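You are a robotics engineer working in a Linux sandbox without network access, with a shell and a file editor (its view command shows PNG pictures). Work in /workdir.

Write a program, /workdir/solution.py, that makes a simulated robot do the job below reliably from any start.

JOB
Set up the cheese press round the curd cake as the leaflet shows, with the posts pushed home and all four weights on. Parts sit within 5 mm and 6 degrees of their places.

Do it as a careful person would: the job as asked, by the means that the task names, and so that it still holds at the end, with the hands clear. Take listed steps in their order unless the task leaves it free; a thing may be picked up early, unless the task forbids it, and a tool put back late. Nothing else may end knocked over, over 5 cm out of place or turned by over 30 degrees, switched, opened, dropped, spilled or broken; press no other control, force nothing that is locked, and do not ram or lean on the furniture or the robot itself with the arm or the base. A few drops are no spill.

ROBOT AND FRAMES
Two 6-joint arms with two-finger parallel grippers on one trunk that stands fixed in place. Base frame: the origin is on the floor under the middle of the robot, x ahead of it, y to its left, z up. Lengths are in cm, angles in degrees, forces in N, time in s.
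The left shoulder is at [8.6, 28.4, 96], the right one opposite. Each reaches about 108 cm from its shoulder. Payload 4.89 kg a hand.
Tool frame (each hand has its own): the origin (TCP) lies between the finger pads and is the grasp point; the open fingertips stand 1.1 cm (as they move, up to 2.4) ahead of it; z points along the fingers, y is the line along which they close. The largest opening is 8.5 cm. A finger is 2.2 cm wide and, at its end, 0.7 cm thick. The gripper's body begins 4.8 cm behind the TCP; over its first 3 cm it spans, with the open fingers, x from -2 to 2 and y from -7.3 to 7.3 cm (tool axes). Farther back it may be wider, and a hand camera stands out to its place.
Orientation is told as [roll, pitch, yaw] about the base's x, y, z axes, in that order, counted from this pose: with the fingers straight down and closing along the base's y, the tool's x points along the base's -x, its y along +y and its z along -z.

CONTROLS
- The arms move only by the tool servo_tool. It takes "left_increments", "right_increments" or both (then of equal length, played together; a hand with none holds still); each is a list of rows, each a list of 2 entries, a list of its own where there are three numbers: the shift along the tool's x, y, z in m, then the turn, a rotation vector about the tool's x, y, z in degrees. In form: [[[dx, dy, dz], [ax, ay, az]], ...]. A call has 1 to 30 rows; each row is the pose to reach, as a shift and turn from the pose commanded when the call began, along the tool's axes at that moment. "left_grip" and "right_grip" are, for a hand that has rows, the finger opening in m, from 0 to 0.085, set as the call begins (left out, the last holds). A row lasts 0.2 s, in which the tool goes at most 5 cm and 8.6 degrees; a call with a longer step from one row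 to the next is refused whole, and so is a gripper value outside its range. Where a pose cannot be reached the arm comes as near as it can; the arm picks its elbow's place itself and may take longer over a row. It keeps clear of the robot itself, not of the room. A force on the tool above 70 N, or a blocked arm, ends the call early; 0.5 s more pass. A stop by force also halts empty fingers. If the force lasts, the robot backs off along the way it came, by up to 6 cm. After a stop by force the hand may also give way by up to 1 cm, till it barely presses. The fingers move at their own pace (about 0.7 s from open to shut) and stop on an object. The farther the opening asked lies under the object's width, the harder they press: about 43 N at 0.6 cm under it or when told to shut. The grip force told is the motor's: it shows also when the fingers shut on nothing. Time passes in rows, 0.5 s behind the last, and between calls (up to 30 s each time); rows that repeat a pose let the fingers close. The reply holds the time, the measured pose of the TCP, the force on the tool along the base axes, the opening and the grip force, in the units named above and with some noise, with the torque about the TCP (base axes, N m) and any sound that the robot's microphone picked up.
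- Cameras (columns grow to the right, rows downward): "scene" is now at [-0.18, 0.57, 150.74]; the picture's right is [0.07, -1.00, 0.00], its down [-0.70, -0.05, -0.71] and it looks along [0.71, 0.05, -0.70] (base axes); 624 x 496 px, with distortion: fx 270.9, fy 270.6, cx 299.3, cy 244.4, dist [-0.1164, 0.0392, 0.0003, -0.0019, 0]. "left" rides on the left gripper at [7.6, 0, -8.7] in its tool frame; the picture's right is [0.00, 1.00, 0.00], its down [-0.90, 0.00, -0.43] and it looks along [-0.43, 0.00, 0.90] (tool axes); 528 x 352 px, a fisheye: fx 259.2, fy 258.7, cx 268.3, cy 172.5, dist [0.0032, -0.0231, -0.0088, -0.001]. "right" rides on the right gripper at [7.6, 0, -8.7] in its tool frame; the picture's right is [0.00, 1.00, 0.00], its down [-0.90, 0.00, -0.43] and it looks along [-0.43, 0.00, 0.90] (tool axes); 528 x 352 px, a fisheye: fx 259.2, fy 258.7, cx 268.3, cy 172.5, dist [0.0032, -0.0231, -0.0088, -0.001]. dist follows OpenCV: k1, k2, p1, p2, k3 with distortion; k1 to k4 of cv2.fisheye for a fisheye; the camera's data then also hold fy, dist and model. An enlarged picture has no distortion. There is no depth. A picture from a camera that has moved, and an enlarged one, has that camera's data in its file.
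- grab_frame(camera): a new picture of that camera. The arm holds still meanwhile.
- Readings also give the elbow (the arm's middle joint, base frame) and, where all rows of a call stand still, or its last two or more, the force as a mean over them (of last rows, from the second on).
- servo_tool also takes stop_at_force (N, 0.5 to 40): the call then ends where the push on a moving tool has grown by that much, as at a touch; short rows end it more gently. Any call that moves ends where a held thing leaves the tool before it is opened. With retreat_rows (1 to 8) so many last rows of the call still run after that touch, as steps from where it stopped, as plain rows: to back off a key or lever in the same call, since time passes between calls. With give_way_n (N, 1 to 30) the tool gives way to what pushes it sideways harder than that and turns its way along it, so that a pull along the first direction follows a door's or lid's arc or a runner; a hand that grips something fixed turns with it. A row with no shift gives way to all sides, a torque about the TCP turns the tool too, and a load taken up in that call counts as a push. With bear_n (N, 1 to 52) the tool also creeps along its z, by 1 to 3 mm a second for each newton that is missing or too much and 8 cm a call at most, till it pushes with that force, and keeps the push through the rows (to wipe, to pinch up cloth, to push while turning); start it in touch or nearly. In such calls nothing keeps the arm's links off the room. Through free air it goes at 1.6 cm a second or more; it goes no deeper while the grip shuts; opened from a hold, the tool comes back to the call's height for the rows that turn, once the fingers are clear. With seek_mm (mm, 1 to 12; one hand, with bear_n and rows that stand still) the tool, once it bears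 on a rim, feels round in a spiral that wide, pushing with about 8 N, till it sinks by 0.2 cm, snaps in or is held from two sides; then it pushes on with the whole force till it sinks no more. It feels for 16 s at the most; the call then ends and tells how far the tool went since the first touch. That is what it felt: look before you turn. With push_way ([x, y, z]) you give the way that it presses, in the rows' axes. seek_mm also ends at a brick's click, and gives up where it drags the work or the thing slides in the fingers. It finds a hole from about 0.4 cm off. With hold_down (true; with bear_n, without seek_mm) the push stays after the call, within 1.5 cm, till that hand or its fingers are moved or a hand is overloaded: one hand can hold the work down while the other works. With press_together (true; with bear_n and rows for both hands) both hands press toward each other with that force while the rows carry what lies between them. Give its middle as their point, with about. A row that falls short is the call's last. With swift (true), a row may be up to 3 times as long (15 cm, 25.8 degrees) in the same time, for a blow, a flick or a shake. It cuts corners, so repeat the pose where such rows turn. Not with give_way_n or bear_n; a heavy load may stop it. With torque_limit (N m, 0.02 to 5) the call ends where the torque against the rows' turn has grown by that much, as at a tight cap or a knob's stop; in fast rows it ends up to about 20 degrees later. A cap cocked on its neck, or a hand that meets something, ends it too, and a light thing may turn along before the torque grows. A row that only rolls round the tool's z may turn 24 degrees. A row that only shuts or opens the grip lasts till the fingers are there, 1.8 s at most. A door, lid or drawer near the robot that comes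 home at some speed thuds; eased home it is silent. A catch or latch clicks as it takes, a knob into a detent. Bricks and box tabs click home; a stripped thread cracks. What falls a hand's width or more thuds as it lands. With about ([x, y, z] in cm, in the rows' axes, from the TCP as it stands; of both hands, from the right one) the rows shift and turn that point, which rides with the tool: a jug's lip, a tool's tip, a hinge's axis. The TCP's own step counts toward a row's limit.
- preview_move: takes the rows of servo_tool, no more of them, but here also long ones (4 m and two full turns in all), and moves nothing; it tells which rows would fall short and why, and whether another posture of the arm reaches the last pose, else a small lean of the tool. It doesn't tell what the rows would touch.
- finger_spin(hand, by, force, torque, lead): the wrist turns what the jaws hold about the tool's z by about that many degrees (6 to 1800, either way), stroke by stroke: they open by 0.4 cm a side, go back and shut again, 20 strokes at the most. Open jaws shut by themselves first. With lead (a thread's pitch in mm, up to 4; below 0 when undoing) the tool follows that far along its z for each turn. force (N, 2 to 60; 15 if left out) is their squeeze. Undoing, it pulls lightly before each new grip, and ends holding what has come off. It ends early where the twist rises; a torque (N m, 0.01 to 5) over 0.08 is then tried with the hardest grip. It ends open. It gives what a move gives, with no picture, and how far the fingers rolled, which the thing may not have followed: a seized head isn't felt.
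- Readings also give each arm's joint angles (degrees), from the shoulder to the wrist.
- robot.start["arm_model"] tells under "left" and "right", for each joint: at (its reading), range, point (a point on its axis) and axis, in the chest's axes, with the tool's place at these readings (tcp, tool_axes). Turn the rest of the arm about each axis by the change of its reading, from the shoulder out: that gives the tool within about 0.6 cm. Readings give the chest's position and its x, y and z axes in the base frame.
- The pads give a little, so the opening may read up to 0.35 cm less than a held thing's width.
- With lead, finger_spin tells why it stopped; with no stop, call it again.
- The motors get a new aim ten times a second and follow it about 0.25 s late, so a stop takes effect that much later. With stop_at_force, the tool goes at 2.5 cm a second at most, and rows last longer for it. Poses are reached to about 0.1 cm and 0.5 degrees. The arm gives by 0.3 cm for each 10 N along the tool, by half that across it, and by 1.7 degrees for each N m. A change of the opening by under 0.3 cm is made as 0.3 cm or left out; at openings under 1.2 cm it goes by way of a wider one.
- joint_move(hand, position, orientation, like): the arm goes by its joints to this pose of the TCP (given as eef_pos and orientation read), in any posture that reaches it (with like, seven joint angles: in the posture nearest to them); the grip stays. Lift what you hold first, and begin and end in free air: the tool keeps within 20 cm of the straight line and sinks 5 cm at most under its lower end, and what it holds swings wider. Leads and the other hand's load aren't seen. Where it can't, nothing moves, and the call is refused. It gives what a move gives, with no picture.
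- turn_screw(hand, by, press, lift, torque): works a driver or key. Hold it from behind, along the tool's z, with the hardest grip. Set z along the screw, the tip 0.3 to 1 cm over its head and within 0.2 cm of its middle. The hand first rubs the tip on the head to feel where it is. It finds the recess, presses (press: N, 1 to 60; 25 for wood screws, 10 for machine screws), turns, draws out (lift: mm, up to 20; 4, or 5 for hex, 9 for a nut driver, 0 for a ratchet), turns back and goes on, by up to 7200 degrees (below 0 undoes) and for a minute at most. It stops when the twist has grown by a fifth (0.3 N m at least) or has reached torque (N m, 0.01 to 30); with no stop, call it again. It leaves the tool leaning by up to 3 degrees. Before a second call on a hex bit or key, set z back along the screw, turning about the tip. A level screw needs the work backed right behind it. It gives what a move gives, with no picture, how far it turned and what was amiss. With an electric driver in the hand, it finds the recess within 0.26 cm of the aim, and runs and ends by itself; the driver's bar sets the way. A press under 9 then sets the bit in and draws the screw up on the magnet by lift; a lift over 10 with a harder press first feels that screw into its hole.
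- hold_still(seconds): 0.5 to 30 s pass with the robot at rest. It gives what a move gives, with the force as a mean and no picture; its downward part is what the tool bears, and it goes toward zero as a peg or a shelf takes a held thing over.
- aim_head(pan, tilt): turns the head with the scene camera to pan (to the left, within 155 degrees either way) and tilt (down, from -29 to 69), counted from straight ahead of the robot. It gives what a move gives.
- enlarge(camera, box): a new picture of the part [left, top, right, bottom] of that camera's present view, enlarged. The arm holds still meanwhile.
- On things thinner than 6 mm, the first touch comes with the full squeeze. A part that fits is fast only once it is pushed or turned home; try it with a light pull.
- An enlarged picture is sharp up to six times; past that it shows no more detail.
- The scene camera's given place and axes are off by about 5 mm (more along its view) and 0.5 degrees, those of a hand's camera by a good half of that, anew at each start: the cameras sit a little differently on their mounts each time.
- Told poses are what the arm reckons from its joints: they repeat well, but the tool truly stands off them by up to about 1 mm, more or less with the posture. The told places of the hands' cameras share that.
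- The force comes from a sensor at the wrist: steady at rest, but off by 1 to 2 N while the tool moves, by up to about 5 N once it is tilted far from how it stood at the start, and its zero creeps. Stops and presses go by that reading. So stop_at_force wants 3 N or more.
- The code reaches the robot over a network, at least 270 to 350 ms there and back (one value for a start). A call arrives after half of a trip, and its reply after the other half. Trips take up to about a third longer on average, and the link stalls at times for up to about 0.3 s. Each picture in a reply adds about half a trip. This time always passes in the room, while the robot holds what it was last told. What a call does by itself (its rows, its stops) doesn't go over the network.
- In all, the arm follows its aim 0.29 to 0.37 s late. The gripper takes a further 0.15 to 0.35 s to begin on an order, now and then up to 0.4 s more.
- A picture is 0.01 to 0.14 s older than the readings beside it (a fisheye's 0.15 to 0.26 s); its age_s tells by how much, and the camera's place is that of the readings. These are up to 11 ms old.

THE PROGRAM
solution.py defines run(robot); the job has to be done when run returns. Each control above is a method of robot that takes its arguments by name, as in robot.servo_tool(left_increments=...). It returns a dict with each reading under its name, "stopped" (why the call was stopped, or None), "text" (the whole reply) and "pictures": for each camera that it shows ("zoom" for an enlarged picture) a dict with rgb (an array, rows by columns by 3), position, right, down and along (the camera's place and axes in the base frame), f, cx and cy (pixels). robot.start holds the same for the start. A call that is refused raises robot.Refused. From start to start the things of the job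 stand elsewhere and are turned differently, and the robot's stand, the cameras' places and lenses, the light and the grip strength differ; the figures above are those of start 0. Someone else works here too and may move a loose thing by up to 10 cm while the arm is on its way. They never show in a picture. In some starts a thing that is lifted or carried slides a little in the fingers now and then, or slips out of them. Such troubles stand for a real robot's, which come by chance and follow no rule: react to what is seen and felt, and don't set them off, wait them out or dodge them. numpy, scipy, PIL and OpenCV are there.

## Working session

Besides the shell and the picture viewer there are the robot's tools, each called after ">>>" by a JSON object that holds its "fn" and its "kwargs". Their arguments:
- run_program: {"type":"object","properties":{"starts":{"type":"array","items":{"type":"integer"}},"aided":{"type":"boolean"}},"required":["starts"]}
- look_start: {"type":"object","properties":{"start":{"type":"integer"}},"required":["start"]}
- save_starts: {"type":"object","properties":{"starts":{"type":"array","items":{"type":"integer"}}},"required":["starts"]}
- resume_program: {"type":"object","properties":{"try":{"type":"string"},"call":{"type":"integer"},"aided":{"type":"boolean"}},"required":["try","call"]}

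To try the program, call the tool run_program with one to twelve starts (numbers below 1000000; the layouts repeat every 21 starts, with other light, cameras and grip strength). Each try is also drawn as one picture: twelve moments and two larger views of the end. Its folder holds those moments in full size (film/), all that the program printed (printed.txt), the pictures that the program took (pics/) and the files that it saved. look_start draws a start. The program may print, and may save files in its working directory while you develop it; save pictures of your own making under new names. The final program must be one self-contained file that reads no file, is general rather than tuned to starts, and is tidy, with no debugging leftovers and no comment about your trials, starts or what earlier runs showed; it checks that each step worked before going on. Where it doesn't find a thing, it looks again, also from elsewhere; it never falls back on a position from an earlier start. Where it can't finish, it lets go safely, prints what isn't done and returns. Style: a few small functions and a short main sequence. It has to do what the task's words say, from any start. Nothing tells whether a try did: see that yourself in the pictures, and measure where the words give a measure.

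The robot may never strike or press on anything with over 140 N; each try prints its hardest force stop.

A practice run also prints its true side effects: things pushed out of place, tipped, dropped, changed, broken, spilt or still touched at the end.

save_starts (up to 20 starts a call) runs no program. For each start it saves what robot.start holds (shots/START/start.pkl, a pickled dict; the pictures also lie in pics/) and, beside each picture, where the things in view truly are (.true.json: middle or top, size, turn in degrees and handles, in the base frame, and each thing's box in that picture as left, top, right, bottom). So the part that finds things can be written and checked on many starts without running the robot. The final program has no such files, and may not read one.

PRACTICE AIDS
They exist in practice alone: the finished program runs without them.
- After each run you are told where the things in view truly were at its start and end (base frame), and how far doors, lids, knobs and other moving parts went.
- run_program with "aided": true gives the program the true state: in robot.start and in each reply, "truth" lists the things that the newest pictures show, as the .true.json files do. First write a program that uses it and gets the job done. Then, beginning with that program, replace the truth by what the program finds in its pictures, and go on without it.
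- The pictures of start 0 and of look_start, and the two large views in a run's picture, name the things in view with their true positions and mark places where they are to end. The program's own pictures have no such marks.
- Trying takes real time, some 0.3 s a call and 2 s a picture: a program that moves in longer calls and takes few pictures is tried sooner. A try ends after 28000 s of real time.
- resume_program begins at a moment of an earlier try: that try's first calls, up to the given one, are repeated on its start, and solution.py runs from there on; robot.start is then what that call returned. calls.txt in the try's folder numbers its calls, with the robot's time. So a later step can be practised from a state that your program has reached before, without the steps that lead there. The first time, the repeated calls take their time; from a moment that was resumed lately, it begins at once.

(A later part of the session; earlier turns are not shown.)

```bash
cd /workdir && wc -l src/*.py && cat src/1_parts.py src/2_*.py src/3_find.py
```

```text
  195 src/1_parts.py
  158 src/2_view.py
  126 src/3_find.py
   90 src/4_arm.py
  153 src/5_plan.py
  173 src/6_rig.py
  180 src/7_bench.py
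  252 src/8_job.py
 1327 total
"""Sets up the cheese press as its leaflet shows. Lengths are in cm, angles in degrees."""
import itertools

import cv2
import numpy as np
from scipy.sparse.csgraph import dijkstra
from scipy.spatial.transform import Rotation

UP = np.array([0.0, 0.0, 1.0])


class Trouble(Exception):
    """A step did not go as planned."""


# ---------------------------------------------------------------- poses

def pose(position, rotation=np.eye(3)):
    T = np.eye(4)
    T[:3, :3], T[:3, 3] = rotation, position
    return T


def turn(axes, angles):
    return Rotation.from_euler(axes, angles, degrees=True).as_matrix()


def apply(T, points):
    return np.asarray(points) @ T[:3, :3].T + T[:3, 3]


def shifted(T, shift):
    return pose(T[:3, 3] + shift, T[:3, :3])


def heading(T):
    return np.degrees(np.arctan2(T[1, 0], T[0, 0]))


def lean(T):
    return np.degrees(np.arccos(np.clip(T[2, 2], -1, 1)))


def wrap(angle, period=360.0):
    return (angle + period / 2) % period - period / 2


def unit(v):
    return v / (np.linalg.norm(v, axis=-1, keepdims=True) + 1e-12)


def circle(radius, z, count=48, centre=(0, 0)):
    a = np.linspace(0, 2 * np.pi, count, endpoint=False)
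    return np.c_[centre[0] + radius * np.cos(a), centre[1] + radius * np.sin(a), np.full(count, z)]


# ---------------------------------------------------------------- the parts

class Shape:
    """A turned profile of (radius, height) corners and/or a plate with four holes.

    The origin lies under the middle. The profile runs outward, up and back inward.
    """
    CELL, FAR = 0.025, 9.0

    def __init__(self, colour, profile=(), plate=None, holes=None, studs=()):
        self.colour, self.plate, self.studs = colour, plate, studs
        self.profile = np.array(profile, float).reshape(-1, 2)
        self.holes = [(i * holes[0], j * holes[1]) for i in (-1, 1) for j in (-1, 1)] if holes else []
        self.bore = holes[2] if holes else 0
        self.radius, self.height = self.profile.max(0) if profile else (0, plate[2])
        self.extent = np.hypot(*plate[:2]) if plate else self.radius
        if profile:
            size = np.array([self.height + 2 * self.FAR, self.radius + self.FAR]) / self.CELL
            solid = np.zeros(size.astype(int), np.uint8)
            cv2.fillPoly(solid, [np.round((self.profile + [0, self.FAR]) / self.CELL).astype(np.int32)], 1)
            outside, inside = (cv2.distanceTransform(m, cv2.DIST_L2, 0) for m in (1 - solid, solid))
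            self.field = (outside - inside) * self.CELL

    def distance(self, points):
        """Signed distance of points (own frame) from the surface, up to FAR."""
        distance = np.full(points.shape[:-1], self.FAR)
        if len(self.profile):
            row = np.clip((points[..., 2] + self.FAR) / self.CELL + 0.5, 0, len(self.field) - 1)
            col = np.minimum(np.hypot(points[..., 0], points[..., 1]) / self.CELL + 0.5, self.field.shape[1] - 1)
            distance = self.field[row.astype(int), col.astype(int)]
        if self.plate:
            half = np.array(self.plate) * [1, 1, 0.5]
            beyond = np.abs(points - half * UP) - half
            box = np.linalg.norm(np.maximum(beyond, 0), axis=-1) + np.minimum(beyond.max(-1), 0)
            distance = np.minimum(distance, box)
        for stud in self.studs:
            distance = np.minimum(distance, np.linalg.norm(points - stud, axis=-1) - 0.65)
        return distance

    def skin(self):
        """Points spread over the outside."""
        if self.plate:
            x, y, z = self.plate
            return np.array(list(itertools.product(np.linspace(-x, x, 9), np.linspace(-y, y, 8), [0, z])))
        heights = np.linspace(0, self.height, int(self.height / 2) + 2)
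        return np.vstack([circle(self.radius, z, int(4 + 3 * self.radius)) for z in heights] + [[0, 0, 0]])

    def edges(self, eye):
        """Points and tangents of the outlines and creases that face the eye (own frame)."""
        found = []

        def line(a, b):
            count = int(np.clip(np.linalg.norm(b - a) / 0.35, 2, 30))
            steps = (np.arange(count)[:, None] + 0.5) / count
            found.append((a + steps * (b - a), np.tile(unit(b - a), (count, 1))))

        sides = np.roll(self.profile, -1, 0) - self.profile
        normals = unit(np.c_[sides[:, 1], -sides[:, 0]])
        for k, (r, z) in enumerate(self.profile):
            if r == 0:
                continue
            points = circle(r, z, 64 if r > 1.5 else 24)
            out = unit(points * [1, 1, 0])
            faces = [((n[0] * out + n[1] * UP) * (eye - points)).sum(1) > 0 for n in (normals[k - 1], normals[k])]
            crease = normals[k - 1] @ normals[k] < 0.6
            keep = (faces[0] != faces[1]) | (faces[0] & crease)
            found.append((points[keep], np.cross(UP, out)[keep]))
            if normals[k, 0] > 0.2 and np.linalg.norm(sides[k]) > 0.5:
                cosine = (r - normals[k, 1] / normals[k, 0] * (eye[2] - z)) / np.hypot(*eye[:2])
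                for sign in (-1, 1) if abs(cosine) < 1 else ():
                    a = np.arctan2(eye[1], eye[0]) + sign * np.arccos(cosine)
                    line(*[np.array([p[0] * np.cos(a), p[0] * np.sin(a), p[1]])
                           for p in (self.profile[k], self.profile[k] + sides[k])])
        if self.plate:
            corners = np.array([[1, 1, 1], [-1, 1, 1], [-1, -1, 1], [1, -1, 1]]) * self.plate
            for a, b in zip(corners, np.roll(corners, -1, 0)):
                line(a, b)
            for hole in self.holes:
                points = circle(self.bore, self.plate[2], 24, hole)
                found.append((points, np.cross(UP, unit(points - points.mean(0)))))
        return np.vstack([f[0] for f in found]), np.vstack([f[1] for f in found])


def tube(bore, radius, height):
    return [(bore, 0), (radius, 0), (radius, height), (bore, height)]


SHAPES = {
    "base": Shape("brown", plate=(8.8, 7.2, 3.2), holes=(6.6, 5.1, 0.72), studs=circle(5.5, 3.5, 4)),
    "pan": Shape("blue", [(0, 0), (5, 0), (5, 1.97), (4.7, 1.97), (4.7, 0.35), (2.93, 0.35), (2.8, 0.7), (0, 0.7)]),
    "curd": Shape("cream", [(0, 0), (2.45, 0), (2.8, 0.45), (2.8, 4.55), (2.45, 5), (0, 5)]),
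    "mould": Shape("dark", tube(3.07, 3.36, 7.5)),
    "follower": Shape("yellow", [(0, 0), (2.75, 0), (2.95, 0.2), (2.95, 1.2), (0.89, 1.2),
                                 (0.89, 3.3), (0.7, 3.6), (0, 3.6)]),
    "block": Shape("green", tube(0.98, 1.99, 5)),
    "post": Shape("orange", [(0, 0), (0.4, 0), (0.7, 0.8), (0.7, 18.4), (0.35, 19.2), (0, 19.2)]),
    "board": Shape("yellow", [(0, 1), (0.6, 1), (0.6, 11.5), (0.38, 12.2), (0, 12.2)],
                   plate=(8.8, 7.2, 1.6), holes=(6.6, 5.1, 0.77)),
    "large weight": Shape("dark", tube(0.72, 2.79, 2.73)),
    "small weight": Shape("red", tube(0.72, 2.29, 2.09)),
    "rack": Shape("orange", plate=(5.5, 5.5, 4.5), holes=(3.0, 3.0, 0.8)),
    "leaflet": Shape("white", plate=(15.3, 21.5, 0.1)),
    "saucer": Shape("white", [(0, 0), (3.5, 0), (5.2, 0.7), (0, 0.7)]),
}


class Part:
    def __init__(self, kind, T):
        self.kind, self.shape, self.T = kind, SHAPES[kind], T
        self.squash = np.eye(4)

    @property
    def at(self):
        return self.T[:3, 3]

    @property
    def middle(self):
        return self.point(z=self.shape.height / 2)

    @property
    def lies(self):
        return 65 < lean(self.T) < 115

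    def point(self, x=0.0, y=0.0, z=0.0):
        return apply(self.T, [x, y, z])

    def ends_either_way(self):
        """Gives a lying part each of its two ends for a foot in turn; any other stays as it is."""
        yield self
        if self.lies:
            self.T = self.T @ pose(self.shape.height * UP, turn("x", 180))
            yield self

    def skin(self):
        return apply(self.T, self.shape.skin())

    def distance(self, points):
        return self.shape.distance(apply(np.linalg.inv(self.T @ self.squash), points))


# ---------------------------------------------------------------- pictures and model fitting

class View:
    """A picture with its camera. `mount` is the camera's shared correction: turn (rad), shift."""

    def __init__(self, picture, mount, robot_balls):
        self.data, self.mount, self.robot_balls = picture, mount, robot_balls
        self.rgb = np.asarray(picture["rgb"])
        self.told = pose(picture["position"], Rotation.from_matrix(
            np.c_[picture["right"], picture["down"], picture["along"]]).as_matrix())

    @property
    def T(self):
        return self.told @ pose(self.mount[3:], Rotation.from_rotvec(self.mount[:3]).as_matrix())

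    @property
    def eye(self):
        return self.T[:3, 3]

    def project(self, points):
        c = self.data
        x, y, z = np.moveaxis(apply(np.linalg.inv(self.T), points), -1, 0)
        if c.get("model") == "fisheye":
            r = np.hypot(x, y) + 1e-9
            t = np.minimum(np.arctan2(r, z), 1.3)
            gain = t * np.polyval([*c["dist"][::-1], 1], t * t) / r
            x, y = x * gain, y * gain
        else:
            x, y = x / np.maximum(z, 1e-3), y / np.maximum(z, 1e-3)
            if c.get("model") == "radial":
                k1, k2, p1, p2, k3 = c["dist"]
                r2 = x * x + y * y
                gain = np.polyval([k3, k2, k1, 1], r2)
                x, y = (x * gain + 2 * p1 * x * y + p2 * (r2 + 2 * x * x),
                        y * gain + 2 * p2 * x * y + p1 * (r2 + 2 * y * y))
        return np.stack([c["f"] * x + c["cx"], c.get("fy", c["f"]) * y + c["cy"]], -1)

    def covers(self, uv):
        height, width = self.rgb.shape[:2]
        inside = ((uv > 2) & (uv < [width - 3, height - 3])).all(-1)
        if self.data.get("model") == "fisheye":
            inside &= np.hypot(uv[..., 0] - self.data["cx"], uv[..., 1] - self.data["cy"]) < 0.95 * self.data["f"]
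        return inside

    def pixels_per_cm(self, point):
        return np.linalg.norm(self.project(point + 0.1 * self.T[:3, 1]) - self.project(point)) * 10

    def sees(self, points, parts):
        """Which points are in the picture and hidden neither by the robot nor by these parts."""
        seen = self.covers(self.project(points))
        way, span = unit(self.eye - points), np.linalg.norm(self.eye - points, axis=1)
        centres, radii = self.robot_balls[:, :3] - self.eye, self.robot_balls[:, 3]
        along = -way @ centres.T
        off2 = (centres ** 2).sum(1) - along ** 2
        seen &= ~((off2 < radii ** 2) & (along > radii) & (along - radii < span[:, None])).any(1)
        for part in parts:
            size = np.hypot(part.shape.extent, part.shape.height / 2)
            to_middle = part.middle - points
            mid = (to_middle * way).sum(1)
            near = seen & (mid > -size) & ((to_middle ** 2).sum(1) - mid ** 2 < size ** 2)
            steps = np.clip(mid[near, None] + np.arange(-size, size, 0.15), 0.1, span[near, None])
            rays = points[near, None] + steps[..., None] * way[near, None]
            seen[near] = (part.distance(rays) > -0.06).all(1)
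        return seen

    def outline(self, part, others=()):
        """The part's visible edge points, their tangents and their normals in the picture."""
        T = part.T @ part.squash
        points, tangents = part.shape.edges(apply(np.linalg.inv(T), self.eye))
        points, tangents = apply(T, points), tangents @ T[:3, :3].T
        seen = self.sees(points, {part, *others})
        points, tangents = points[seen], tangents[seen]
        along = unit(self.project(points + 0.05 * tangents) - self.project(points))
        return points, along[:, ::-1] * [1, -1]


def sample(image, uv):
    flat = uv.reshape(-1, uv.shape[-2], 2).astype(np.float32)
    values = cv2.remap(image, flat, None, cv2.INTER_LINEAR, borderMode=cv2.BORDER_REPLICATE)
    return values.reshape(uv.shape[:-1] + image.shape[2:])


def edge_offsets(view, points, normals, reach):
    """How far (px) along each normal the likeliest edge within reach (cm) lies, and its weight."""
    scale = view.pixels_per_cm(points.mean(0))
    half = max(2.0, reach * scale)
    blur = max(0.7, 0.025 * scale)
    image = cv2.GaussianBlur(np.log(view.rgb.astype(np.float32) + 25), (0, 0), blur)
    steps = np.linspace(-half - 1, half + 1, 41)
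    lines = view.project(points)[:, None] + steps[:, None] * normals[:, None]
    profile = sum(sample(image, lines + side * blur * normals[:, None, ::-1] * [1, -1]) for side in (-1.5, 0, 1.5)) / 3
    slope = np.linalg.norm(np.gradient(profile, steps, axis=1), axis=2) * blur
    before, here, after = slope[:, :-2], slope[:, 1:-1], slope[:, 2:]
    strength = here / (here + 0.08) * ((here >= before) & (here > after))
    best = np.argmax(strength * np.exp(-(steps[1:-1] / half) ** 2), axis=1)
    a, b, c, weight = (v[np.arange(len(best)), best] for v in (before, here, after, strength))
    offset = steps[best + 1] + (steps[1] - steps[0]) * 0.5 * (a - c) / np.minimum(a - 2 * b + c, -1e-9)
    return offset, weight * (b > 0.025), scale


def edge_equations(view, part, others, reach):
    """Weighted linear equations for small moves of the part and of the camera's mount."""
    points, normals = view.outline(part, others)
    if len(points) < 8:
        return None
    offset, weight, scale = edge_offsets(view, points, normals, reach)
    uv = view.project(points)
    gain = np.stack([((view.project(points + 0.01 * e) - uv) * normals).sum(1) for e in np.eye(3)], 1) * 100
    for_part = np.c_[np.cross(points - part.middle, gain), gain]
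    local, local_gain = apply(np.linalg.inv(view.T), points), gain @ view.T[:3, :3]
    for_mount = -np.c_[np.cross(local, local_gain), local_gain]
    noise = np.hypot(0.5, 0.3 * reach * scale)
    return for_part / noise, for_mount / noise, offset / noise, weight


def fit(freedoms, views, others=(), reaches=(0.5, 0.3, 0.2, 0.12, 0.12), mounts=(), play=0.4):
    """Moves parts, and the given camera mounts, until their edges lie on those in the views.

    freedoms maps each part to how far it may go: (lean, turn, shift along the table, up); play is the mounts'.
    """
    parts = list(freedoms)
    spread = np.concatenate(
        [[*np.radians([tip, tip, spin * bool(part.shape.plate or part.lies)]), shift, shift, up]
         for part, (tip, spin, shift, up) in freedoms.items()] + [[play / 50] * 3 + [play] * 3] * len(mounts))
    moved = np.zeros(len(spread))
    for reach in reaches:
        rows, offsets, weights = [np.zeros((0, len(spread)))], [[]], [[]]
        for view, (k, part) in itertools.product(views, enumerate(parts)):
            equations = edge_equations(view, part, [*parts, *others], reach)
            if equations:
                block = np.zeros((len(equations[2]), len(spread)))
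                block[:, 6 * k:6 * k + 6] = equations[0]
                for m, mount in enumerate(mounts, len(parts)):
                    block[:, 6 * m:6 * m + 6] = equations[1] * (mount is view.mount)
                rows.append(block * spread), offsets.append(equations[2]), weights.append(equations[3])
        A, b, w = np.vstack(rows), np.concatenate(offsets), np.concatenate(weights)
        step = np.zeros(len(spread))
        for _ in range(6):
            Aw = A.T * (0.3 * w / (1 + (A @ step - b) ** 2))
            step = np.linalg.solve(Aw @ A + np.eye(len(spread)), Aw @ b - moved)
        moved += step
        moves = (step * spread).reshape(-1, 6)
        for part, move in zip(parts, moves):
            middle = part.middle
            part.T = pose(middle + move[3:], Rotation.from_rotvec(move[:3]).as_matrix()) @ shifted(part.T, -middle)
        for mount, move in zip(mounts, moves[len(parts):]):
            mount += move


def support(view, part, others=(), reach=0.1):
    """The share of the part's visible edges that the picture bears out, and how many are visible."""
    points, normals = view.outline(part, others)
    if len(points) < 8:
        return 0.0, 0
    offset, weight, scale = edge_offsets(view, points, normals, 2 * reach)
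    return np.mean((weight > 0) & (np.abs(offset) < max(1.0, reach * scale))), len(points)

# ---------------------------------------------------------------- finding things

# Bounds of log red/green, log green/blue and log brightness, against the table top's.
COLOURS = {"brown": ((0.15, 0.0, -1.3), (0.55, 0.35, -0.2)), "orange": ((0.08, 0.15, -0.8), (0.5, 0.6, 0.3)),
           "yellow": ((-0.16, 0.06, -0.2), (0.2, 0.55, 0.7)), "cream": ((-0.22, -0.12, 0.05), (0.05, 0.35, 0.9)),
           "white": ((-0.32, -0.32, 0.0), (-0.06, -0.04, 1.0)), "blue": ((-0.8, -0.6, -0.6), (-0.15, -0.17, 0.6)),
           "green": ((-1.0, -0.02, -1.2), (-0.28, 0.55, 0.3)), "red": ((0.3, -0.45, -1.3), (2.2, 0.12, 0.2)),
           "dark": ((-0.22, -0.32, -2.5), (0.14, 0.15, -0.38))}
WORK_AREA = np.array([[54, -66], [114, 66]])
ROLLING = ("curd", "mould", "block", "post", "large weight", "small weight")


def grid(area, step, height):
    x, y = np.meshgrid(*(np.arange(low, high, step) for low, high in np.transpose(area)))
    return np.c_[x.ravel(), y.ravel(), np.full(x.size, height)]


def colour_match(view, colour, table, known):
    """1 where the picture has this colour, else 0; a little where a known thing shows."""
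    image = np.log(cv2.GaussianBlur(view.rgb, (0, 0), 0.8) + 8.0) @ [[1, 0, 1 / 3], [-1, 1, 1 / 3], [0, -1, 1 / 3]]
    spots = grid(WORK_AREA + [[8, 8], [-10, -8]], 2.0, table)
    image -= np.median(sample(image, view.project(spots[view.sees(spots, ())])), axis=0)
    match = cv2.inRange(image, *COLOURS[colour]).astype(np.float32) / 255
    for part in known:
        outline = view.project(part.skin())
        if view.covers(outline).any():
            cv2.fillConvexPoly(match, cv2.convexHull(np.clip(outline, -3000, 3000).astype(np.int32)), 0.15)
    return match


def standing(kind):
    """How a thing may stand, at the origin."""
    if kind == "leaflet":
        return [pose(13 * UP, turn("yz", [-58, yaw])) for yaw in range(-20, 21, 2)]
    return [pose([0, 0, 0], turn("z", yaw)) for yaw in (range(0, 180, 4) if SHAPES[kind].plate else [0])]


def lying(kind):
    """How a thing may lie on its side, at the origin and with its own x pointing down."""
    shape = SHAPES[kind]
    yaws = range(0, 180, 4 if shape.height > 10 else 12) if kind in ROLLING else ()
    return [pose(shape.radius * UP, turn("yz", [90, yaw])) @ pose(-shape.height / 2 * UP) for yaw in yaws]


def colour_fill(view, match, shape, T, shifts):
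    """How much more of the colour lies within the outline than round it, for each shift of the pose."""
    skin = shape.skin()
    spokes = skin - skin.mean(0)
    inner, outer = (sample(match, view.project(shifts[:, None] + apply(T, points))).mean(1)
                    for points in (skin - 0.2 * spokes, skin + unit(spokes) * (1 + shape.extent / 8)))
    return inner - 0.5 * outer


def colour_guesses(view, match, kind, rests, level):
    """The few spots at this level on which the thing's colour suggests that it rests."""
    shape = SHAPES[kind]
    spots = grid(WORK_AREA + [[0, 0], [12 * (kind == "leaflet"), 0]], 0.6 + shape.extent / 15, level)
    uv = view.project(spots + apply(rests[0], shape.height / 2 * UP))
    spots = spots[view.covers(uv) & (sample(cv2.dilate(match, np.ones((15, 15))), uv) > 0.5)]
    rests = rests[::8 if shape.plate else 2]
    scores = np.max([colour_fill(view, match, shape, T, spots) for T in rests], axis=0) if len(spots) else [0]
    guesses = []
    while len(guesses) < 4 and max(scores) > max(0.18, 0.5 * guesses[0][0] if guesses else 0):
        guesses.append((scores.max(), spots[scores.argmax()]))
        scores[np.linalg.norm(spots - guesses[-1][1], axis=1) < 1 + shape.extent] = 0
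    return [spot for _, spot in guesses]


def snap(view, kind, poses, known, span):
    """Of these poses, each shifted along the table by up to span, the one with the most edges in the picture."""
    scale = view.pixels_per_cm(poses[0][:3, 3])
    blur, step = max(0.8, 0.06 * scale), 0.25 + span / 40
    image = cv2.GaussianBlur(np.log(view.rgb.astype(np.float32) + 25), (0, 0), blur)
    down, right = np.gradient(image * blur, axis=(0, 1))
    slopes = [np.linalg.norm(np.cos(a) * right + np.sin(a) * down, axis=2) for a in np.arange(8) * np.pi / 8]
    square = np.ones((2 * int(step * scale / 2) + 1,) * 2, np.uint8)
    edges = np.array([cv2.dilate(s / (s + 0.06), square) - across / (across + 0.06)
                      for s, across in zip(slopes, slopes[4:] + slopes[:4])])
    shifts, best = grid([[-span, -span], [span, span]], step, 0), (-np.inf, poses[0])
    for T in poses:
        points, normals = view.outline(Part(kind, T), known)
        points, normals = points[::len(points) // 90 + 1], normals[::len(points) // 90 + 1]
        uv = view.project(shifts[:, None] + points)
        inside = view.covers(uv)
        col, row = np.moveaxis(np.round(uv * inside[..., None]).astype(int), -1, 0)
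        way = np.round(np.arctan2(normals[:, 1], normals[:, 0]) * 8 / np.pi).astype(int) % 8
        scores = (edges[way, row, col] * inside).sum(1) / (len(points) + 10)
        best = max(best, (scores.max(), shifted(T, shifts[scores.argmax()])), key=lambda pair: pair[0])
    return best[1]


def evidence(part, views, known, reach=0.15):
    """The share of the part's edges that the views bear out; less where little of it shows."""
    shares, counts = np.transpose([support(view, part, known, reach) for view in views])
    return shares @ counts / (counts.sum() + 15)


def refuted(part, views, known):
    """Whether the part should show plainly in the views, but does not."""
    shares, counts = np.transpose([support(view, part, known, 0.15) for view in views])
    return counts.sum() > 25 and shares @ counts < 0.53 * counts.sum()


def overlaps(part, others):
    return any(other.distance(part.skin()).min() < -0.5 or np.linalg.norm(other.middle - part.middle) < 1
               for other in others)


def find(kind, views, table, known, ways, heights=(0,), loose=0):
    """The thing of this kind, other than the known ones, that the views bear out best, or None.

    It is sought in these ways of resting and at these heights over the table, and may lean by `loose`.
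    """
    best, found, shape = 0.0, None, SHAPES[kind]
    for view in views:
        match = colour_match(view, shape.colour, table, known)
        for rests, height in itertools.product(filter(None, (way(kind) for way in ways)), heights):
            for spot in colour_guesses(view, match, kind, rests, table + height):
                part = Part(kind, snap(view, kind, [shifted(T, spot) for T in rests], known, 2 + shape.extent / 6))
                fit({part: (loose, 5, 0.5, 0.2 + loose / 20)}, views, known, (0.6, 0.4, 0.3, 0.2))
                share = evidence(part, views, known)
                fill = colour_fill(view, match, shape, part.T, np.zeros((1, 3)))[0]
                if share > 0.55 and fill > 0.2 and share + 0.3 * fill > best and not overlaps(part, known):
                    best, found = share + 0.3 * fill, part
    return found
```

```bash
cd /workdir; cat dev/build.sh; cat dev/harness.py
```

```text
#!/bin/bash
# build.sh [extra files]: sources + extras + harness -> solution.py
cd /workdir; cat src/*.py "$@" dev/harness.py > solution.py; python3 -m py_compile solution.py

# ---- development harness
import pickle as _pk, time as _tm, traceback as _tb
_JOB=[None]; _LOG=open('log.txt','w'); _VIEWS=[]; _RIG=[None]; _N=[0]; _PICS=[0]
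np.set_printoptions(precision=2,suppress=True,linewidth=200)
def log(*a):
    r=_RIG[0]; print(f"[{_N[0]} {r.reading['time_s'] if r else 0}]",*a,file=_LOG,flush=True)
_call=Rig.call
def _call2(self,control,**kw):
    _RIG[0]=self; _N[0]+=1
    r=_call(self,control,**kw)
    if control in('enlarge','grab_frame'): _PICS[0]+=1
    if control=='servo_tool':
        h='left' if 'left_increments' in kw else 'right'
        extra={k:v for k,v in kw.items() if 'increments' not in k}
        known=('time_s','left_e','right_e','left_o','right_o','left_f','right_f','left_t','right_t','left_g','right_g','left_j','right_j','chest','head','left joints','right joints','left_mean','right_mean')
        more=[l for l in r['text'].split('\n') if not l.startswith(known)]
        log('   .',h[0],len(kw[h+'_increments']),r[h+'_eef_pos'],r[h+'_orientation'],'F',r.get(h+'_mean force',r[h+'_ft_force']),'gap',r[h+'_finger_gap'],r[h+'_gripper_force'],extra or '',more or '')
    return r
Rig.call=_call2
_look=Rig.look
def _look2(self,camera,points):
    v=_look(self,camera,points)
    import sys; f=sys._getframe(1); tag='<'.join([n for n in (g.f_code.co_name for g,_ in _tb.walk_stack(f)) if n not in ('g','<listcomp>')][:2])
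    v.index=len(_VIEWS); job=globals().get('_JOB',[None])[0]
    _VIEWS.append(dict(n=_N[0],pic=_PICS[0],tag=tag,camera=camera,data={k:x for k,x in v.data.items() if k!='rgb'},mount=v.mount.copy(),balls=v.robot_balls,
        tools={a.name:(a.T,a.gap) for a in self.arms},truth=self.reading.get('truth'),parts=[(p.kind,p.T.copy()) for p in job.parts] if job else None))
    log('   look',v.index,camera,tag,round(v.data['f']))
    return v
Rig.look=_look2
_run=run
def run(robot):
    t=_tm.process_time()
    try: _run(robot)
    except Exception: log(_tb.format_exc()); print(_tb.format_exc()[-600:])
    finally: log('END cpu',_tm.process_time()-t); _pk.dump(_VIEWS,open('views.pkl','wb'))
_NM={'press base':'base','whey pan':'pan','curd cake':'curd','cheese mould':'mould','pusher block':'block','top board':'board','press post':'post','post rack':'rack','curd saucer':'saucer'}
_TRUE={}
def report(job,parts,views,ref=None):
    T=job.rig.reading.get('truth') or []; T=T.get('things',[]) if isinstance(T,dict) else T
    def err(p):
        c=[p.point(z=(4.1 if p.kind=='base' else p.shape.height)/2)-t['centre'] for t in T if _NM.get(t['name'],t['name'])==p.kind]
        return min(c,key=np.linalg.norm) if c else None
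    out=[]
    for p in parts:
        e=err(p)
        if ref and e is not None and err(ref) is not None: e=e-err(ref)
        out.append(f"{p.kind}{p.at if len(parts)>1 else ''} ev{evidence(p,views,job.parts)*100:.0f}"+(f" err{e}" if e is not None else ''))
    return '; '.join(out)

def _wrap(cls,name,before=None,after=None):
    f=getattr(cls,name)
    def g(self,*a,**k):
        s=before(self,*a,**k) if before else None; r=None
        try:
            r=f(self,*a,**k); return r
        finally:
            if after: after(self,s,r,*a,**k)
    g.__name__=name; setattr(cls,name,g)
_LAST=[[]]
_fit=fit
def fit(fr,views,*a,**k): _LAST[0]=views; return _fit(fr,views,*a,**k)
_wrap(Bench,'__init__',after=lambda b,s,r,*a:_JOB.__setitem__(0,b))
_wrap(Trouble,'__init__',before=lambda t,m:log('TROUBLE',m))
_wrap(Job,'approach',before=lambda j,arm,p,g,r:log('STEP',p.kind,p.at,arm.name,round(180-lean(g)),'LYING' if p.lies else ''))
_wrap(Job,'put',before=lambda j,arm,pl:log('PUT',type(pl).__name__,pl.T[:3,3]))
_wrap(Job,'move_part',after=lambda j,s,r,seat:r and log('SEATED',seat.kind,j.bench.seated[-1].at-(seat.T[:3,3] if seat.kind!='post' else j.bench.seated[-1].at),round(lean(j.bench.seated[-1].T),1)))
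_wrap(Bench,'close_look',before=lambda b,arm,p:p.at.copy(),after=lambda b,s,r,arm,p:log('close_look',p.kind,p.at-s,report(b,[p],_LAST[0])))
_wrap(Bench,'measure',before=lambda b,p,g,pv:p.T.copy(),after=lambda b,s,r,p,g,pv:r is not None and log('press',p.kind,p.at-s[:3,3],'lean',p.T[:2,2]*57.3,round(r,2),[(round(a,2).item(),n) for a,n in [support(v,p,b.parts) for v in _LAST[0]] if n],report(b,[p],_LAST[0],b.one('base')),'off',(p.at-b.one('base').at)[:2]))
_wrap(Bench,'find_missing',before=lambda b,*a,**k:(list(b.loose),b.missing(),_tm.process_time()),after=lambda b,s,r,views,*a,**k:s[1] and log('sought',k,[(p.kind,p.middle.round(1).tolist(),round(lean(p.T)),round(evidence(p,views,b.parts),2).item()) for p in b.loose if p not in s[0]],'MISSING',b.missing(),round(_tm.process_time()-s[2])))
_wrap(Bench,'survey',after=lambda b,s,r:log('table',b.table,[np.r_[np.degrees(m[:3]),m[3:]] for m in b.rig.mounts.values()]))
_wrap(Arm,'squeeze',after=lambda a,s,r:log('squeeze',a.gap,round(r,2)))
```

```bash
cd /workdir && cat src/4_arm.py src/5_plan.py src/6_rig.py
```

```text
# ---------------------------------------------------------------- the arms

FINGERS_DOWN = np.diag([-1.0, 1.0, -1.0])


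def attitude(azimuth, tilt):
    """Fingers tilted from straight down toward the azimuth, with the camera on the upper side."""
    return turn("ZY", [azimuth, -tilt]) @ FINGERS_DOWN @ turn("z", 180)


def fingertip(gap):
    """How far the fingertips stand ahead of the TCP."""
    return np.interp(gap, [1.4, 3.0, 5.6, 7.0, 8.5], [2.43, 2.38, 2.08, 1.7, 1.1])


def hand_balls(gap):
    """Balls (x, y, z, radius) that fill the gripper and its camera, in the tool frame."""
    y, z = gap / 2, fingertip(gap)
    half = [(0.72, y + 0.36, z - 0.38, 0.4), (0, y + 0.36, z - 0.38, 0.4), (0.45, y + 0.7, z - 1.2, 0.7),
            (0.3, y + 0.82, z - 2.2, 0.85), (0.3, y + 0.82, z - 3.2, 0.85), (0, 1, -6.8, 2), (0, 2.2, -8.8, 2)]
    half += list(np.linspace((1, y + 1.1, z - 4.5, 0.9), (1.1, 1.4, -8.2, 0.9), 4)[:3])
    half += list(np.linspace((0.7, y + 2.5, z - 5.2, 1.1), (0.7, 5.7 + 0.1 * gap, -8.4, 1.2), 4))
    balls = [np.multiply(b, [i, j, 1, 1]) for b in half for i in ((-1, 1) if b[0] else (1,)) for j in (-1, 1)]
    balls += [(*p, 1.4) for p in circle(2.6, -11.7, 8)]
    return np.array(balls + [(0, 0, -14.3, 4), (-4.3, 0, -9.8, 1.9), (-4.3, 0, -11.2, 1.9),
                             (8.1, 0, -10.3, 2.3), (5.3, 0, -11.6, 1)])


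def between(A, B, shares):
    """Poses on the straight way from A to B."""
    shares = np.asarray(shares, float)[:, None]
    twist = Rotation.from_matrix(A[:3, :3].T @ B[:3, :3]).as_rotvec()
    poses = np.tile(np.eye(4), (len(shares), 1, 1))
    poses[:, :3, :3] = A[:3, :3] @ Rotation.from_rotvec(shares * twist).as_matrix()
    poses[:, :3, 3] = A[:3, 3] + shares * (B[:3, 3] - A[:3, 3])
    return poses


def separation(A, B):
    """Distance and angle between two poses."""
    return np.linalg.norm(B[:3, 3] - A[:3, 3]), np.degrees(Rotation.from_matrix(A[:3, :3].T @ B[:3, :3]).magnitude())


class Linkage:
    """An arm's geometry, in the posture with the elbow up."""

    def __init__(self, model, chest):
        points, across = np.array(model["point"]), np.array(model["axis"][1])
        self.origin = chest + points[0]
        self.sides = (points - points[0]) @ across
        flat = points - self.sides[:, None] * across
        self.upper, self.fore = np.linalg.norm(np.diff(flat[2:5], axis=0), axis=1)
        self.wrist = abs((points[6] - points[5]) @ model["axis"][5])
        self.tool = abs((np.array(model["tcp"]) - points[5]) @ np.array(model["tool_axes"])[2])
        self.roll_limit = model["range"][6][1]

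    def solve(self, poses):
        """For tool poses: the spare reach (below 0: not reached), the last joint's angle, and balls round the links.

        Each ball has two radii: that which shows in pictures, and a padded one that must be kept free.
        """
        x, z = poses[:, :3, 0], poses[:, :3, 2]
        hand = poses[:, :3, 3] - self.tool * z - self.origin
        span = np.maximum(np.hypot(hand[:, 0], hand[:, 1]), 20)
        a = np.arctan2(hand[:, 1], hand[:, 0]) - np.arcsin(self.sides[5] / span)
        ahead, across = np.c_[np.cos(a), np.sin(a), 0 * a], np.c_[-np.sin(a), np.cos(a), 0 * a]
        axis = unit(np.cross(z, across))
        wrist = hand - self.wrist * axis - self.sides[5] * across
        length = np.linalg.norm(wrist, axis=1)
        opening = np.arccos(np.clip((self.upper ** 2 + length ** 2 - self.fore ** 2) / (2 * self.upper * length), -1, 1))
        rise = (np.arcsin(wrist[:, 2] / length) + opening)[:, None]
        elbow = self.upper * (np.cos(rise) * ahead + np.sin(rise) * UP)
        roll = np.degrees(np.arctan2((np.cross(-axis, x) * z).sum(1), -(axis * x).sum(1)))
        fine = ((np.abs(roll) < self.roll_limit - 3) & (np.abs((z * across).sum(1)) < 0.9) & (length > 30)
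                & ((axis * ahead).sum(1) > -0.2))
        spare = np.where(fine, self.upper + self.fore - 0.3 - length, -1)
        shoulder, offset, joint = self.sides[1] * across, self.sides[3] * across, hand - self.wrist * axis
        links = [(shoulder, elbow + shoulder, 7, 5.8, 6.5), (elbow + shoulder, elbow, 3, 6.2, 6.5),
                 (elbow + offset, wrist + offset, 14, 4.4, 6.5), (wrist - 2 * offset, joint, 6, 4.4, 4.7),
                 (joint - 2.5 * axis, hand, 6, 4.4, 4.7), (hand - 2.5 * z, hand + 7 * z, 5, 4.3, 4.6)]
        centres = np.concatenate([np.linspace(p, q, n, axis=1) for p, q, n, _, _ in links], 1) + self.origin
        return spare, roll, centres, np.vstack([[radii] * n for _, _, n, *radii in links])

    def balls(self, poses, carried, padded):
        """Centres and radii of the links' balls and of balls that ride on the tool."""
        centres, radii = self.solve(poses)[2:]
        riding = carried[:, :3] @ poses[:, :3, :3].transpose(0, 2, 1) + poses[:, None, :3, 3]
        return np.concatenate([centres, riding], 1), np.r_[radii[:, int(padded)], carried[:, 3]]


# ---------------------------------------------------------------- planning

# Width between the fingers, height of their lowest corner on the part, and distance from its middle.
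GRIPS = {"pan": (0.3, 0.75, 4.85), "curd": (5.6, 1.7, 0), "mould": (6.72, 4.0, 0), "follower": (1.78, 1.6, 0),
         "block": (3.98, 2.3, 0), "post": (1.4, 14.6, 0), "board": (1.2, 7.6, 0),
         "large weight": (5.58, 0.3, 0), "small weight": (4.58, 0.3, 0)}
TILTS = (15, 24, 32, 39, 46, 53, 60)
TILTS_IF_LYING = (53, 60, 68, 75, 82, 90)
MARGIN = 1.0


def opening(kind, play=1.7):
    return min(GRIPS[kind][0] + play, 8.5)


def grasps(part):
    """Tool poses in the part's frame, with their style (tilt, side) and azimuth."""
    width, low, reach = GRIPS[part.kind]
    found = []
    for tilt, side, azimuth in itertools.product(TILTS_IF_LYING if part.lies else TILTS, {-reach, reach}, range(0, 360, 6)):
        R, sine, cosine = attitude(azimuth, tilt), np.sin(np.radians(tilt)), np.cos(np.radians(tilt))
        back = max(1.3 * sine + 1.1 * cosine + 0.15 - width / 2, 0) if part.lies else 0
        pad = turn("z", azimuth) @ [-back, 0, low + 1.3 * cosine + 1.1 * sine] + side * R[:, 1]
        found.append((pose(pad - (fingertip(width) - 1.3) * R[:, 2], R), tilt, side, azimuth))
    return [np.array(column) for column in zip(*found)]


def carried_balls(kind, grasp):
    """The hand's balls together with the skin of the part that it holds (grasp: the tool in the part's frame)."""
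    skin = apply(np.linalg.inv(grasp), SHAPES[kind].skin())
    return np.vstack([hand_balls(GRIPS[kind][0]), np.c_[skin, np.zeros(len(skin))]])


class Room:
    """What an arm has to keep clear of: the table, the things on it and whatever stands behind them."""

    def __init__(self, table, back, parts):
        self.table, self.back, self.parts = table, back, list(parts)

    def without(self, *parts):
        return Room(self.table, self.back, [p for p in self.parts if p not in parts])

    def plus(self, *parts):
        return Room(self.table, self.back, [*self.parts, *parts])

    def clearance(self, arm, poses, balls):
        """The least gap to anything at each tool pose, up to 3; -1 where the pose is out of reach."""
        least = np.where(arm.solve(poses)[0] > 0, 3.0, -1.0)
        reached = least > 0
        centres, radii = arm.balls(poses[reached], balls, padded=True)
        gaps = np.minimum(centres[..., 2] - self.table + 1.5 * (radii < 1), self.back - centres[..., 0]) - radii
        for part in self.parts:
            size = np.hypot(part.shape.extent, part.shape.height / 2) + 3
            near = ((centres - part.middle) ** 2).sum(-1) < (size + radii) ** 2
            distance = np.full(near.shape, np.inf)
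            distance[near] = part.distance(centres[near])
            gaps = np.minimum(gaps, distance - radii)
        least[reached] = np.minimum(gaps.min(1), 3.0)
        return least

    def is_free(self, arm, A, B, balls, margin=MARGIN):
        distance, angle = separation(A, B)
        poses = between(A, B, np.linspace(0, 1, int(distance / 1.2 + angle / 3) + 3))
        return (self.clearance(arm, poses, balls) >= margin).all()

    def route(self, arm, start, goal, balls):
        """The shortest free way found from start to goal, as a list of poses, or None."""
        margin = min(MARGIN, *(self.clearance(arm, np.array([start, goal]), balls) - 0.15))
        if margin < -0.5:
            return None
        if self.is_free(arm, start, goal, balls, margin):
            return [goal]
        rng = np.random.default_rng(0)
        nodes = between(start, goal, np.clip(rng.uniform(-0.2, 1.2, 300), 0, 1))
        nodes[:, :3, 3] += rng.normal([-4, 0, 0], [8, 8, 0], (300, 3)) + rng.uniform(0, 22, (300, 1)) * UP
        nodes[:, :3, :3] = turn("z", rng.normal(0, 8, (300, 1))) @ nodes[:, :3, :3]
        nodes = np.concatenate([[shifted(T, rise * UP) for T in (start, goal) for rise in (3, 7, 12, 18)], nodes])
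        nodes = np.concatenate([[start, goal], nodes[self.clearance(arm, nodes, balls) > 1.5][:70]])
        cost = np.linalg.norm(nodes[:, None, :3, 3] - nodes[:, :3, 3], axis=2) + 4
        cost[0, 1] = cost[1, 0] = np.inf
        checked = set()
        while len(checked) < 250:
            length, before = dijkstra(cost, indices=0, return_predecessors=True)
            if np.isinf(length[1]):
                break
            way = [1]
            while way[0] != 0:
                way.insert(0, before[way[0]])
            for a, b in zip(way, way[1:]):
                if (a, b) not in checked:
                    checked.add((a, b))
                    if not self.is_free(arm, nodes[a], nodes[b], balls, margin):
                        cost[a, b] = cost[b, a] = np.inf
                        break
            else:
                return [nodes[k] for k in way[1:]]
        return None


def stance_costs(room, arm, part, tools, rise):
    """How awkward each tool pose on the part is, when it is entered and left from `rise` above; inf if unfit."""
    room, balls = room.plus(part), hand_balls(opening(part.kind))
    gap, spare = np.full(len(tools), 3.0), np.full(len(tools), 6.0)
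    for height in np.linspace(0, rise, int(rise / 2.5) + 2):
        fit_so_far = gap > 0
        poses = tools[fit_so_far] + pose(height * UP) - np.eye(4)
        own = Room(-np.inf, np.inf, [part]).clearance(arm, poses, balls)
        rest = room.without(part).clearance(arm, poses, balls)
        gap[fit_so_far] = np.minimum(gap[fit_so_far], np.where(own > 0.3, rest, -1))
        spare[fit_so_far] = np.minimum(spare[fit_so_far], arm.solve(poses)[0])
    roll = np.abs(arm.solve(tools)[1])
    cost = 3 / np.maximum(gap, 0.01) + 2 / (np.maximum(spare, 0) + 0.5) + 6 / np.maximum(arm.roll_limit - 3 - roll, 1)
    return np.where(gap > 0, cost + (180 - roll) / 90, np.inf)


def plan_taking(room, arms, part, goal, rise):
    """The arm and the grasp (part's frame) that best bring the part to the goal, by way of `rise` above both."""
    room = room.without(part)
    local, tilt, side, azimuth = grasps(part)
    alike = (tilt[:, None] == tilt) & (side[:, None] == side)
    if part.shape.plate:
        alike &= (azimuth[:, None] - azimuth) % 180 == 0
    if part.lies:
        alike &= azimuth[:, None] == 0
    style = (90 - tilt) / 5 if part.lies and part.kind == "post" else abs(tilt - 39) / 15
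    options = []
    for arm in arms:
        taking = stance_costs(room, arm, part, part.T @ local, rise)
        setting = stance_costs(room, arm, Part(part.kind, goal), goal @ local, rise)
        twist = np.abs(arm.solve(part.T @ local)[1][:, None] - arm.solve(goal @ local)[1])
        cost = np.where(alike & (twist < 150), taking[:, None] + setting + twist / 150 + style, np.inf)
        options += [(cost[i, j], i, j, arm) for i, j in enumerate(cost.argmin(1)) if np.isfinite(cost[i, j])]
    for _, i, j, arm in sorted(options, key=lambda option: option[0])[:40:1 if part.lies else 3]:
        take, leave = shifted(part.T @ local[i], rise * UP), shifted(goal @ local[j], rise * UP)
        if room.route(arm, take, leave, carried_balls(part.kind, local[i])):
            return arm, local[i]
    return None


def plan_setting(room, arm, part, grasp, goal, rise):
    """How the held part is best turned about the upright at the goal, and the way to `rise` above it."""
    room = room.without(part)
    spins = np.array([pose([0, 0, 0], turn("z", a)) for a in range(0, 360, 180 if part.shape.plate else 6)])
    tools = goal @ spins @ grasp
    cost = stance_costs(room, arm, Part(part.kind, goal), tools, rise) + np.abs(arm.solve(tools)[1] - arm.roll()) / 150
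    for k in np.argsort(cost)[:12]:
        way = np.isfinite(cost[k]) and room.route(arm, arm.T, shifted(tools[k], rise * UP), carried_balls(part.kind, grasp))
        if way:
            return spins[k], way
    return None



# ---------------------------------------------------------------- driving the robot

CAMERA_PLACE = np.array([7.6, 0.0, -8.65])
CAMERA_AXES = np.array([[0, -0.903, -0.43], [1, 0, 0], [0, -0.43, 0.903]])


def eased(distance, angle, stride):
    """Shares of a straight move, one to a row, that start and end slowly."""
    for count in itertools.count(1):
        speeds = np.minimum(np.minimum(np.arange(1, count + 1), np.arange(count, 0, -1)), 3)
        if max(distance / stride, angle / 7.5) * speeds.max() <= speeds.sum():
            return np.cumsum(speeds) / speeds.sum()


class Arm(Linkage):
    def __init__(self, rig, name):
        super().__init__(rig.reading["arm_model"][name], np.array(rig.reading["chest position"]))
        self.rig, self.name = rig, name
        self.home = np.array([44.0, np.sign(self.origin[1]) * 48, 112.0])

    def read(self, what):
        return np.array(self.rig.reading[f"{self.name}_{what}"], float)

    @property
    def T(self):
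        return pose(self.read("eef_pos"), turn("xyz", self.read("orientation")) @ FINGERS_DOWN)

    @property
    def gap(self):
        return float(self.read("finger_gap"))

    @property
    def holds(self):
        return self.gap > 0.15 and self.read("gripper_force") > 0.8

    def roll(self, T=None):
        """The last joint's angle at a tool pose, or now."""
        return self.solve((self.T if T is None else T)[None])[1][0]

    def servo(self, poses, gap=None, **options):
        """One call through these poses. Returns why it stopped early, or None."""
        steps = np.linalg.inv(self.T) @ np.array(poses)
        turns = Rotation.from_matrix(steps[:, :3, :3]).as_rotvec(degrees=True)
        options[f"{self.name}_increments"] = np.stack([steps[:, :3, 3] / 100, turns], 1).tolist()
        if gap is not None:
            options[f"{self.name}_grip"] = gap / 100
        return self.rig.call("servo_tool", **options)["stopped"]

    def move(self, goal, stride=4.0):
        """A straight move, `stride` to a row at most."""
        for _ in range(12):
            poses = between(self.T, goal, [*eased(*separation(self.T, goal), stride), 1])
            stopped = self.servo(poses[:30])
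            if not stopped and len(poses) <= 30:
                return
            if stopped and not ("left the tool" in stopped and self.holds):
                break
        raise Trouble(f"the {self.name} arm did not get to its goal: {stopped}")

    def travel(self, way, stride=4.0):
        for goal in way:
            self.move(goal, stride)

    def rise(self, height):
        self.move(shifted(self.T, height * UP), 1.2)

    def settle(self, goal, point=(0, 0, 0)):
        """Corrects what a move left over, so that above all this point of the tool's frame comes out right."""
        if separation(self.T, goal)[1] > 0.8:
            self.move(goal, 2.0)
        for _ in range(3):
            error = apply(goal, point) - apply(self.T, point)
            if np.linalg.norm(error) > 0.07:
                self.move(shifted(self.T, error), 2.0)

    def lower(self, depth, force, stride):
        """Goes straight down, `stride` to a row, but no farther than till the push has grown by force."""
        top = self.T
        poses = [shifted(top, -d * UP) for d in np.linspace(0, depth, int(abs(depth) / stride) + 2)[1:]]
        for k in range(0, len(poses), 30):
            if self.servo(poses[k:k + 30], stop_at_force=force):
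                break

    def grip(self, gap):
        self.servo([self.T] * 3, gap)

    def squeeze(self):
        """The grip force, as the mean of several readings."""
        return np.mean([self.rig.call("hold_still", seconds=0.5)[f"{self.name}_gripper_force"] for _ in range(4)])

    def grip_softly(self, width):
        """Closes on something soft till it is just held.

        Jaws that stall short of the opening asked squeeze hard. So each step asks for the least change that they
        act on, which takes them a little past that opening.
        """
        self.grip(width + 0.15)
        for _ in range(5):
            before = self.gap
            for change in np.arange(0.2, 0.35, 0.02):
                self.grip(before - change)
                if self.gap < before - 0.13:
                    break
            if self.gap < width - 0.95 or self.gap < width - 0.52 and self.squeeze() > 1.9:
                return

    def parked(self, roll):
        """The home pose, fingers down, with the last joint at this angle."""
        T = pose(self.home, FINGERS_DOWN)
        return T @ pose([0, 0, 0], turn("z", roll - self.roll(T)))

    def roll_to(self, roll):
        self.travel([self.parked(r) for r in np.linspace(self.roll(), roll, int(abs(roll - self.roll()) / 150) + 2)[1:]])

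    def watch(self, point):
        """From home, turns the camera on the point, so that it sees it from the side."""
        way = point - self.home
        T = pose(self.home, turn("ZY", [np.degrees(np.arctan2(way[1], way[0])), -45]) @ FINGERS_DOWN)
        if separation(self.T, T)[1] > 5:
            self.roll_to(self.roll(T))
            self.move(T)


class Rig:
    """The robot: its arms, its cameras and its newest readings."""

    def __init__(self, robot):
        self.robot, self.reading = robot, dict(robot.start)
        self.arms = [Arm(self, "left"), Arm(self, "right")]
        self.mounts = {name: np.zeros(6) for name in ("left", "right", "scene")}
        self.lenses, self.snaps = dict(robot.start["pictures"]), 0

    def call(self, control, **arguments):
        try:
            reply = getattr(self.robot, control)(**arguments)
        except self.robot.Refused as refusal:
            raise Trouble(f"{control} was refused: {refusal}") from refusal
        self.reading.update(reply)
        self.snaps += "snap" in str(reply.get("heard"))
        return reply

    def view(self, camera, picture):
        balls = []
        for arm in self.arms:
            centres, radii = arm.balls(arm.T[None], hand_balls(arm.gap), padded=False)
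            balls.append(np.c_[centres[0], radii + 0.15])
            if arm.name == camera:
                picture = {**picture, "position": apply(arm.T, CAMERA_PLACE)}
        return View(picture, self.mounts[camera], np.vstack(balls))

    def sight(self, camera):
        """What the camera takes in as it stands now, without a new picture."""
        picture = self.lenses[camera]
        for arm in self.arms:
            if arm.name == camera:
                picture = {**picture, **dict(zip(("right", "down", "along"), (arm.T[:3, :3] @ CAMERA_AXES).T))}
        return self.view(camera, picture)

    def aim_head(self, pan, tilt):
        self.call("aim_head", pan=pan, tilt=tilt)
        self.lenses["scene"] = self.call("grab_frame", camera="scene")["pictures"]["scene"]

    def look(self, camera, points):
        """An enlarged picture that holds these points as far as the camera takes them in."""
        sight = self.sight(camera)
        size = np.array(sight.rgb.shape[1::-1])
        uv = sight.project(np.asarray(points))
        half = np.clip(np.ptp(uv, axis=0) / 2 + 5, size / 11, size * [0.38, 0.5])
        middle = np.clip((uv.min(0) + uv.max(0)) / 2, half + size * [0.06, 0], size * [0.94, 1] - half)
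        box = [int(v) for v in (*(middle - half), *(middle + half))]
        return self.view(camera, self.call("enlarge", camera=camera, box=box)["pictures"]["zoom"])
```

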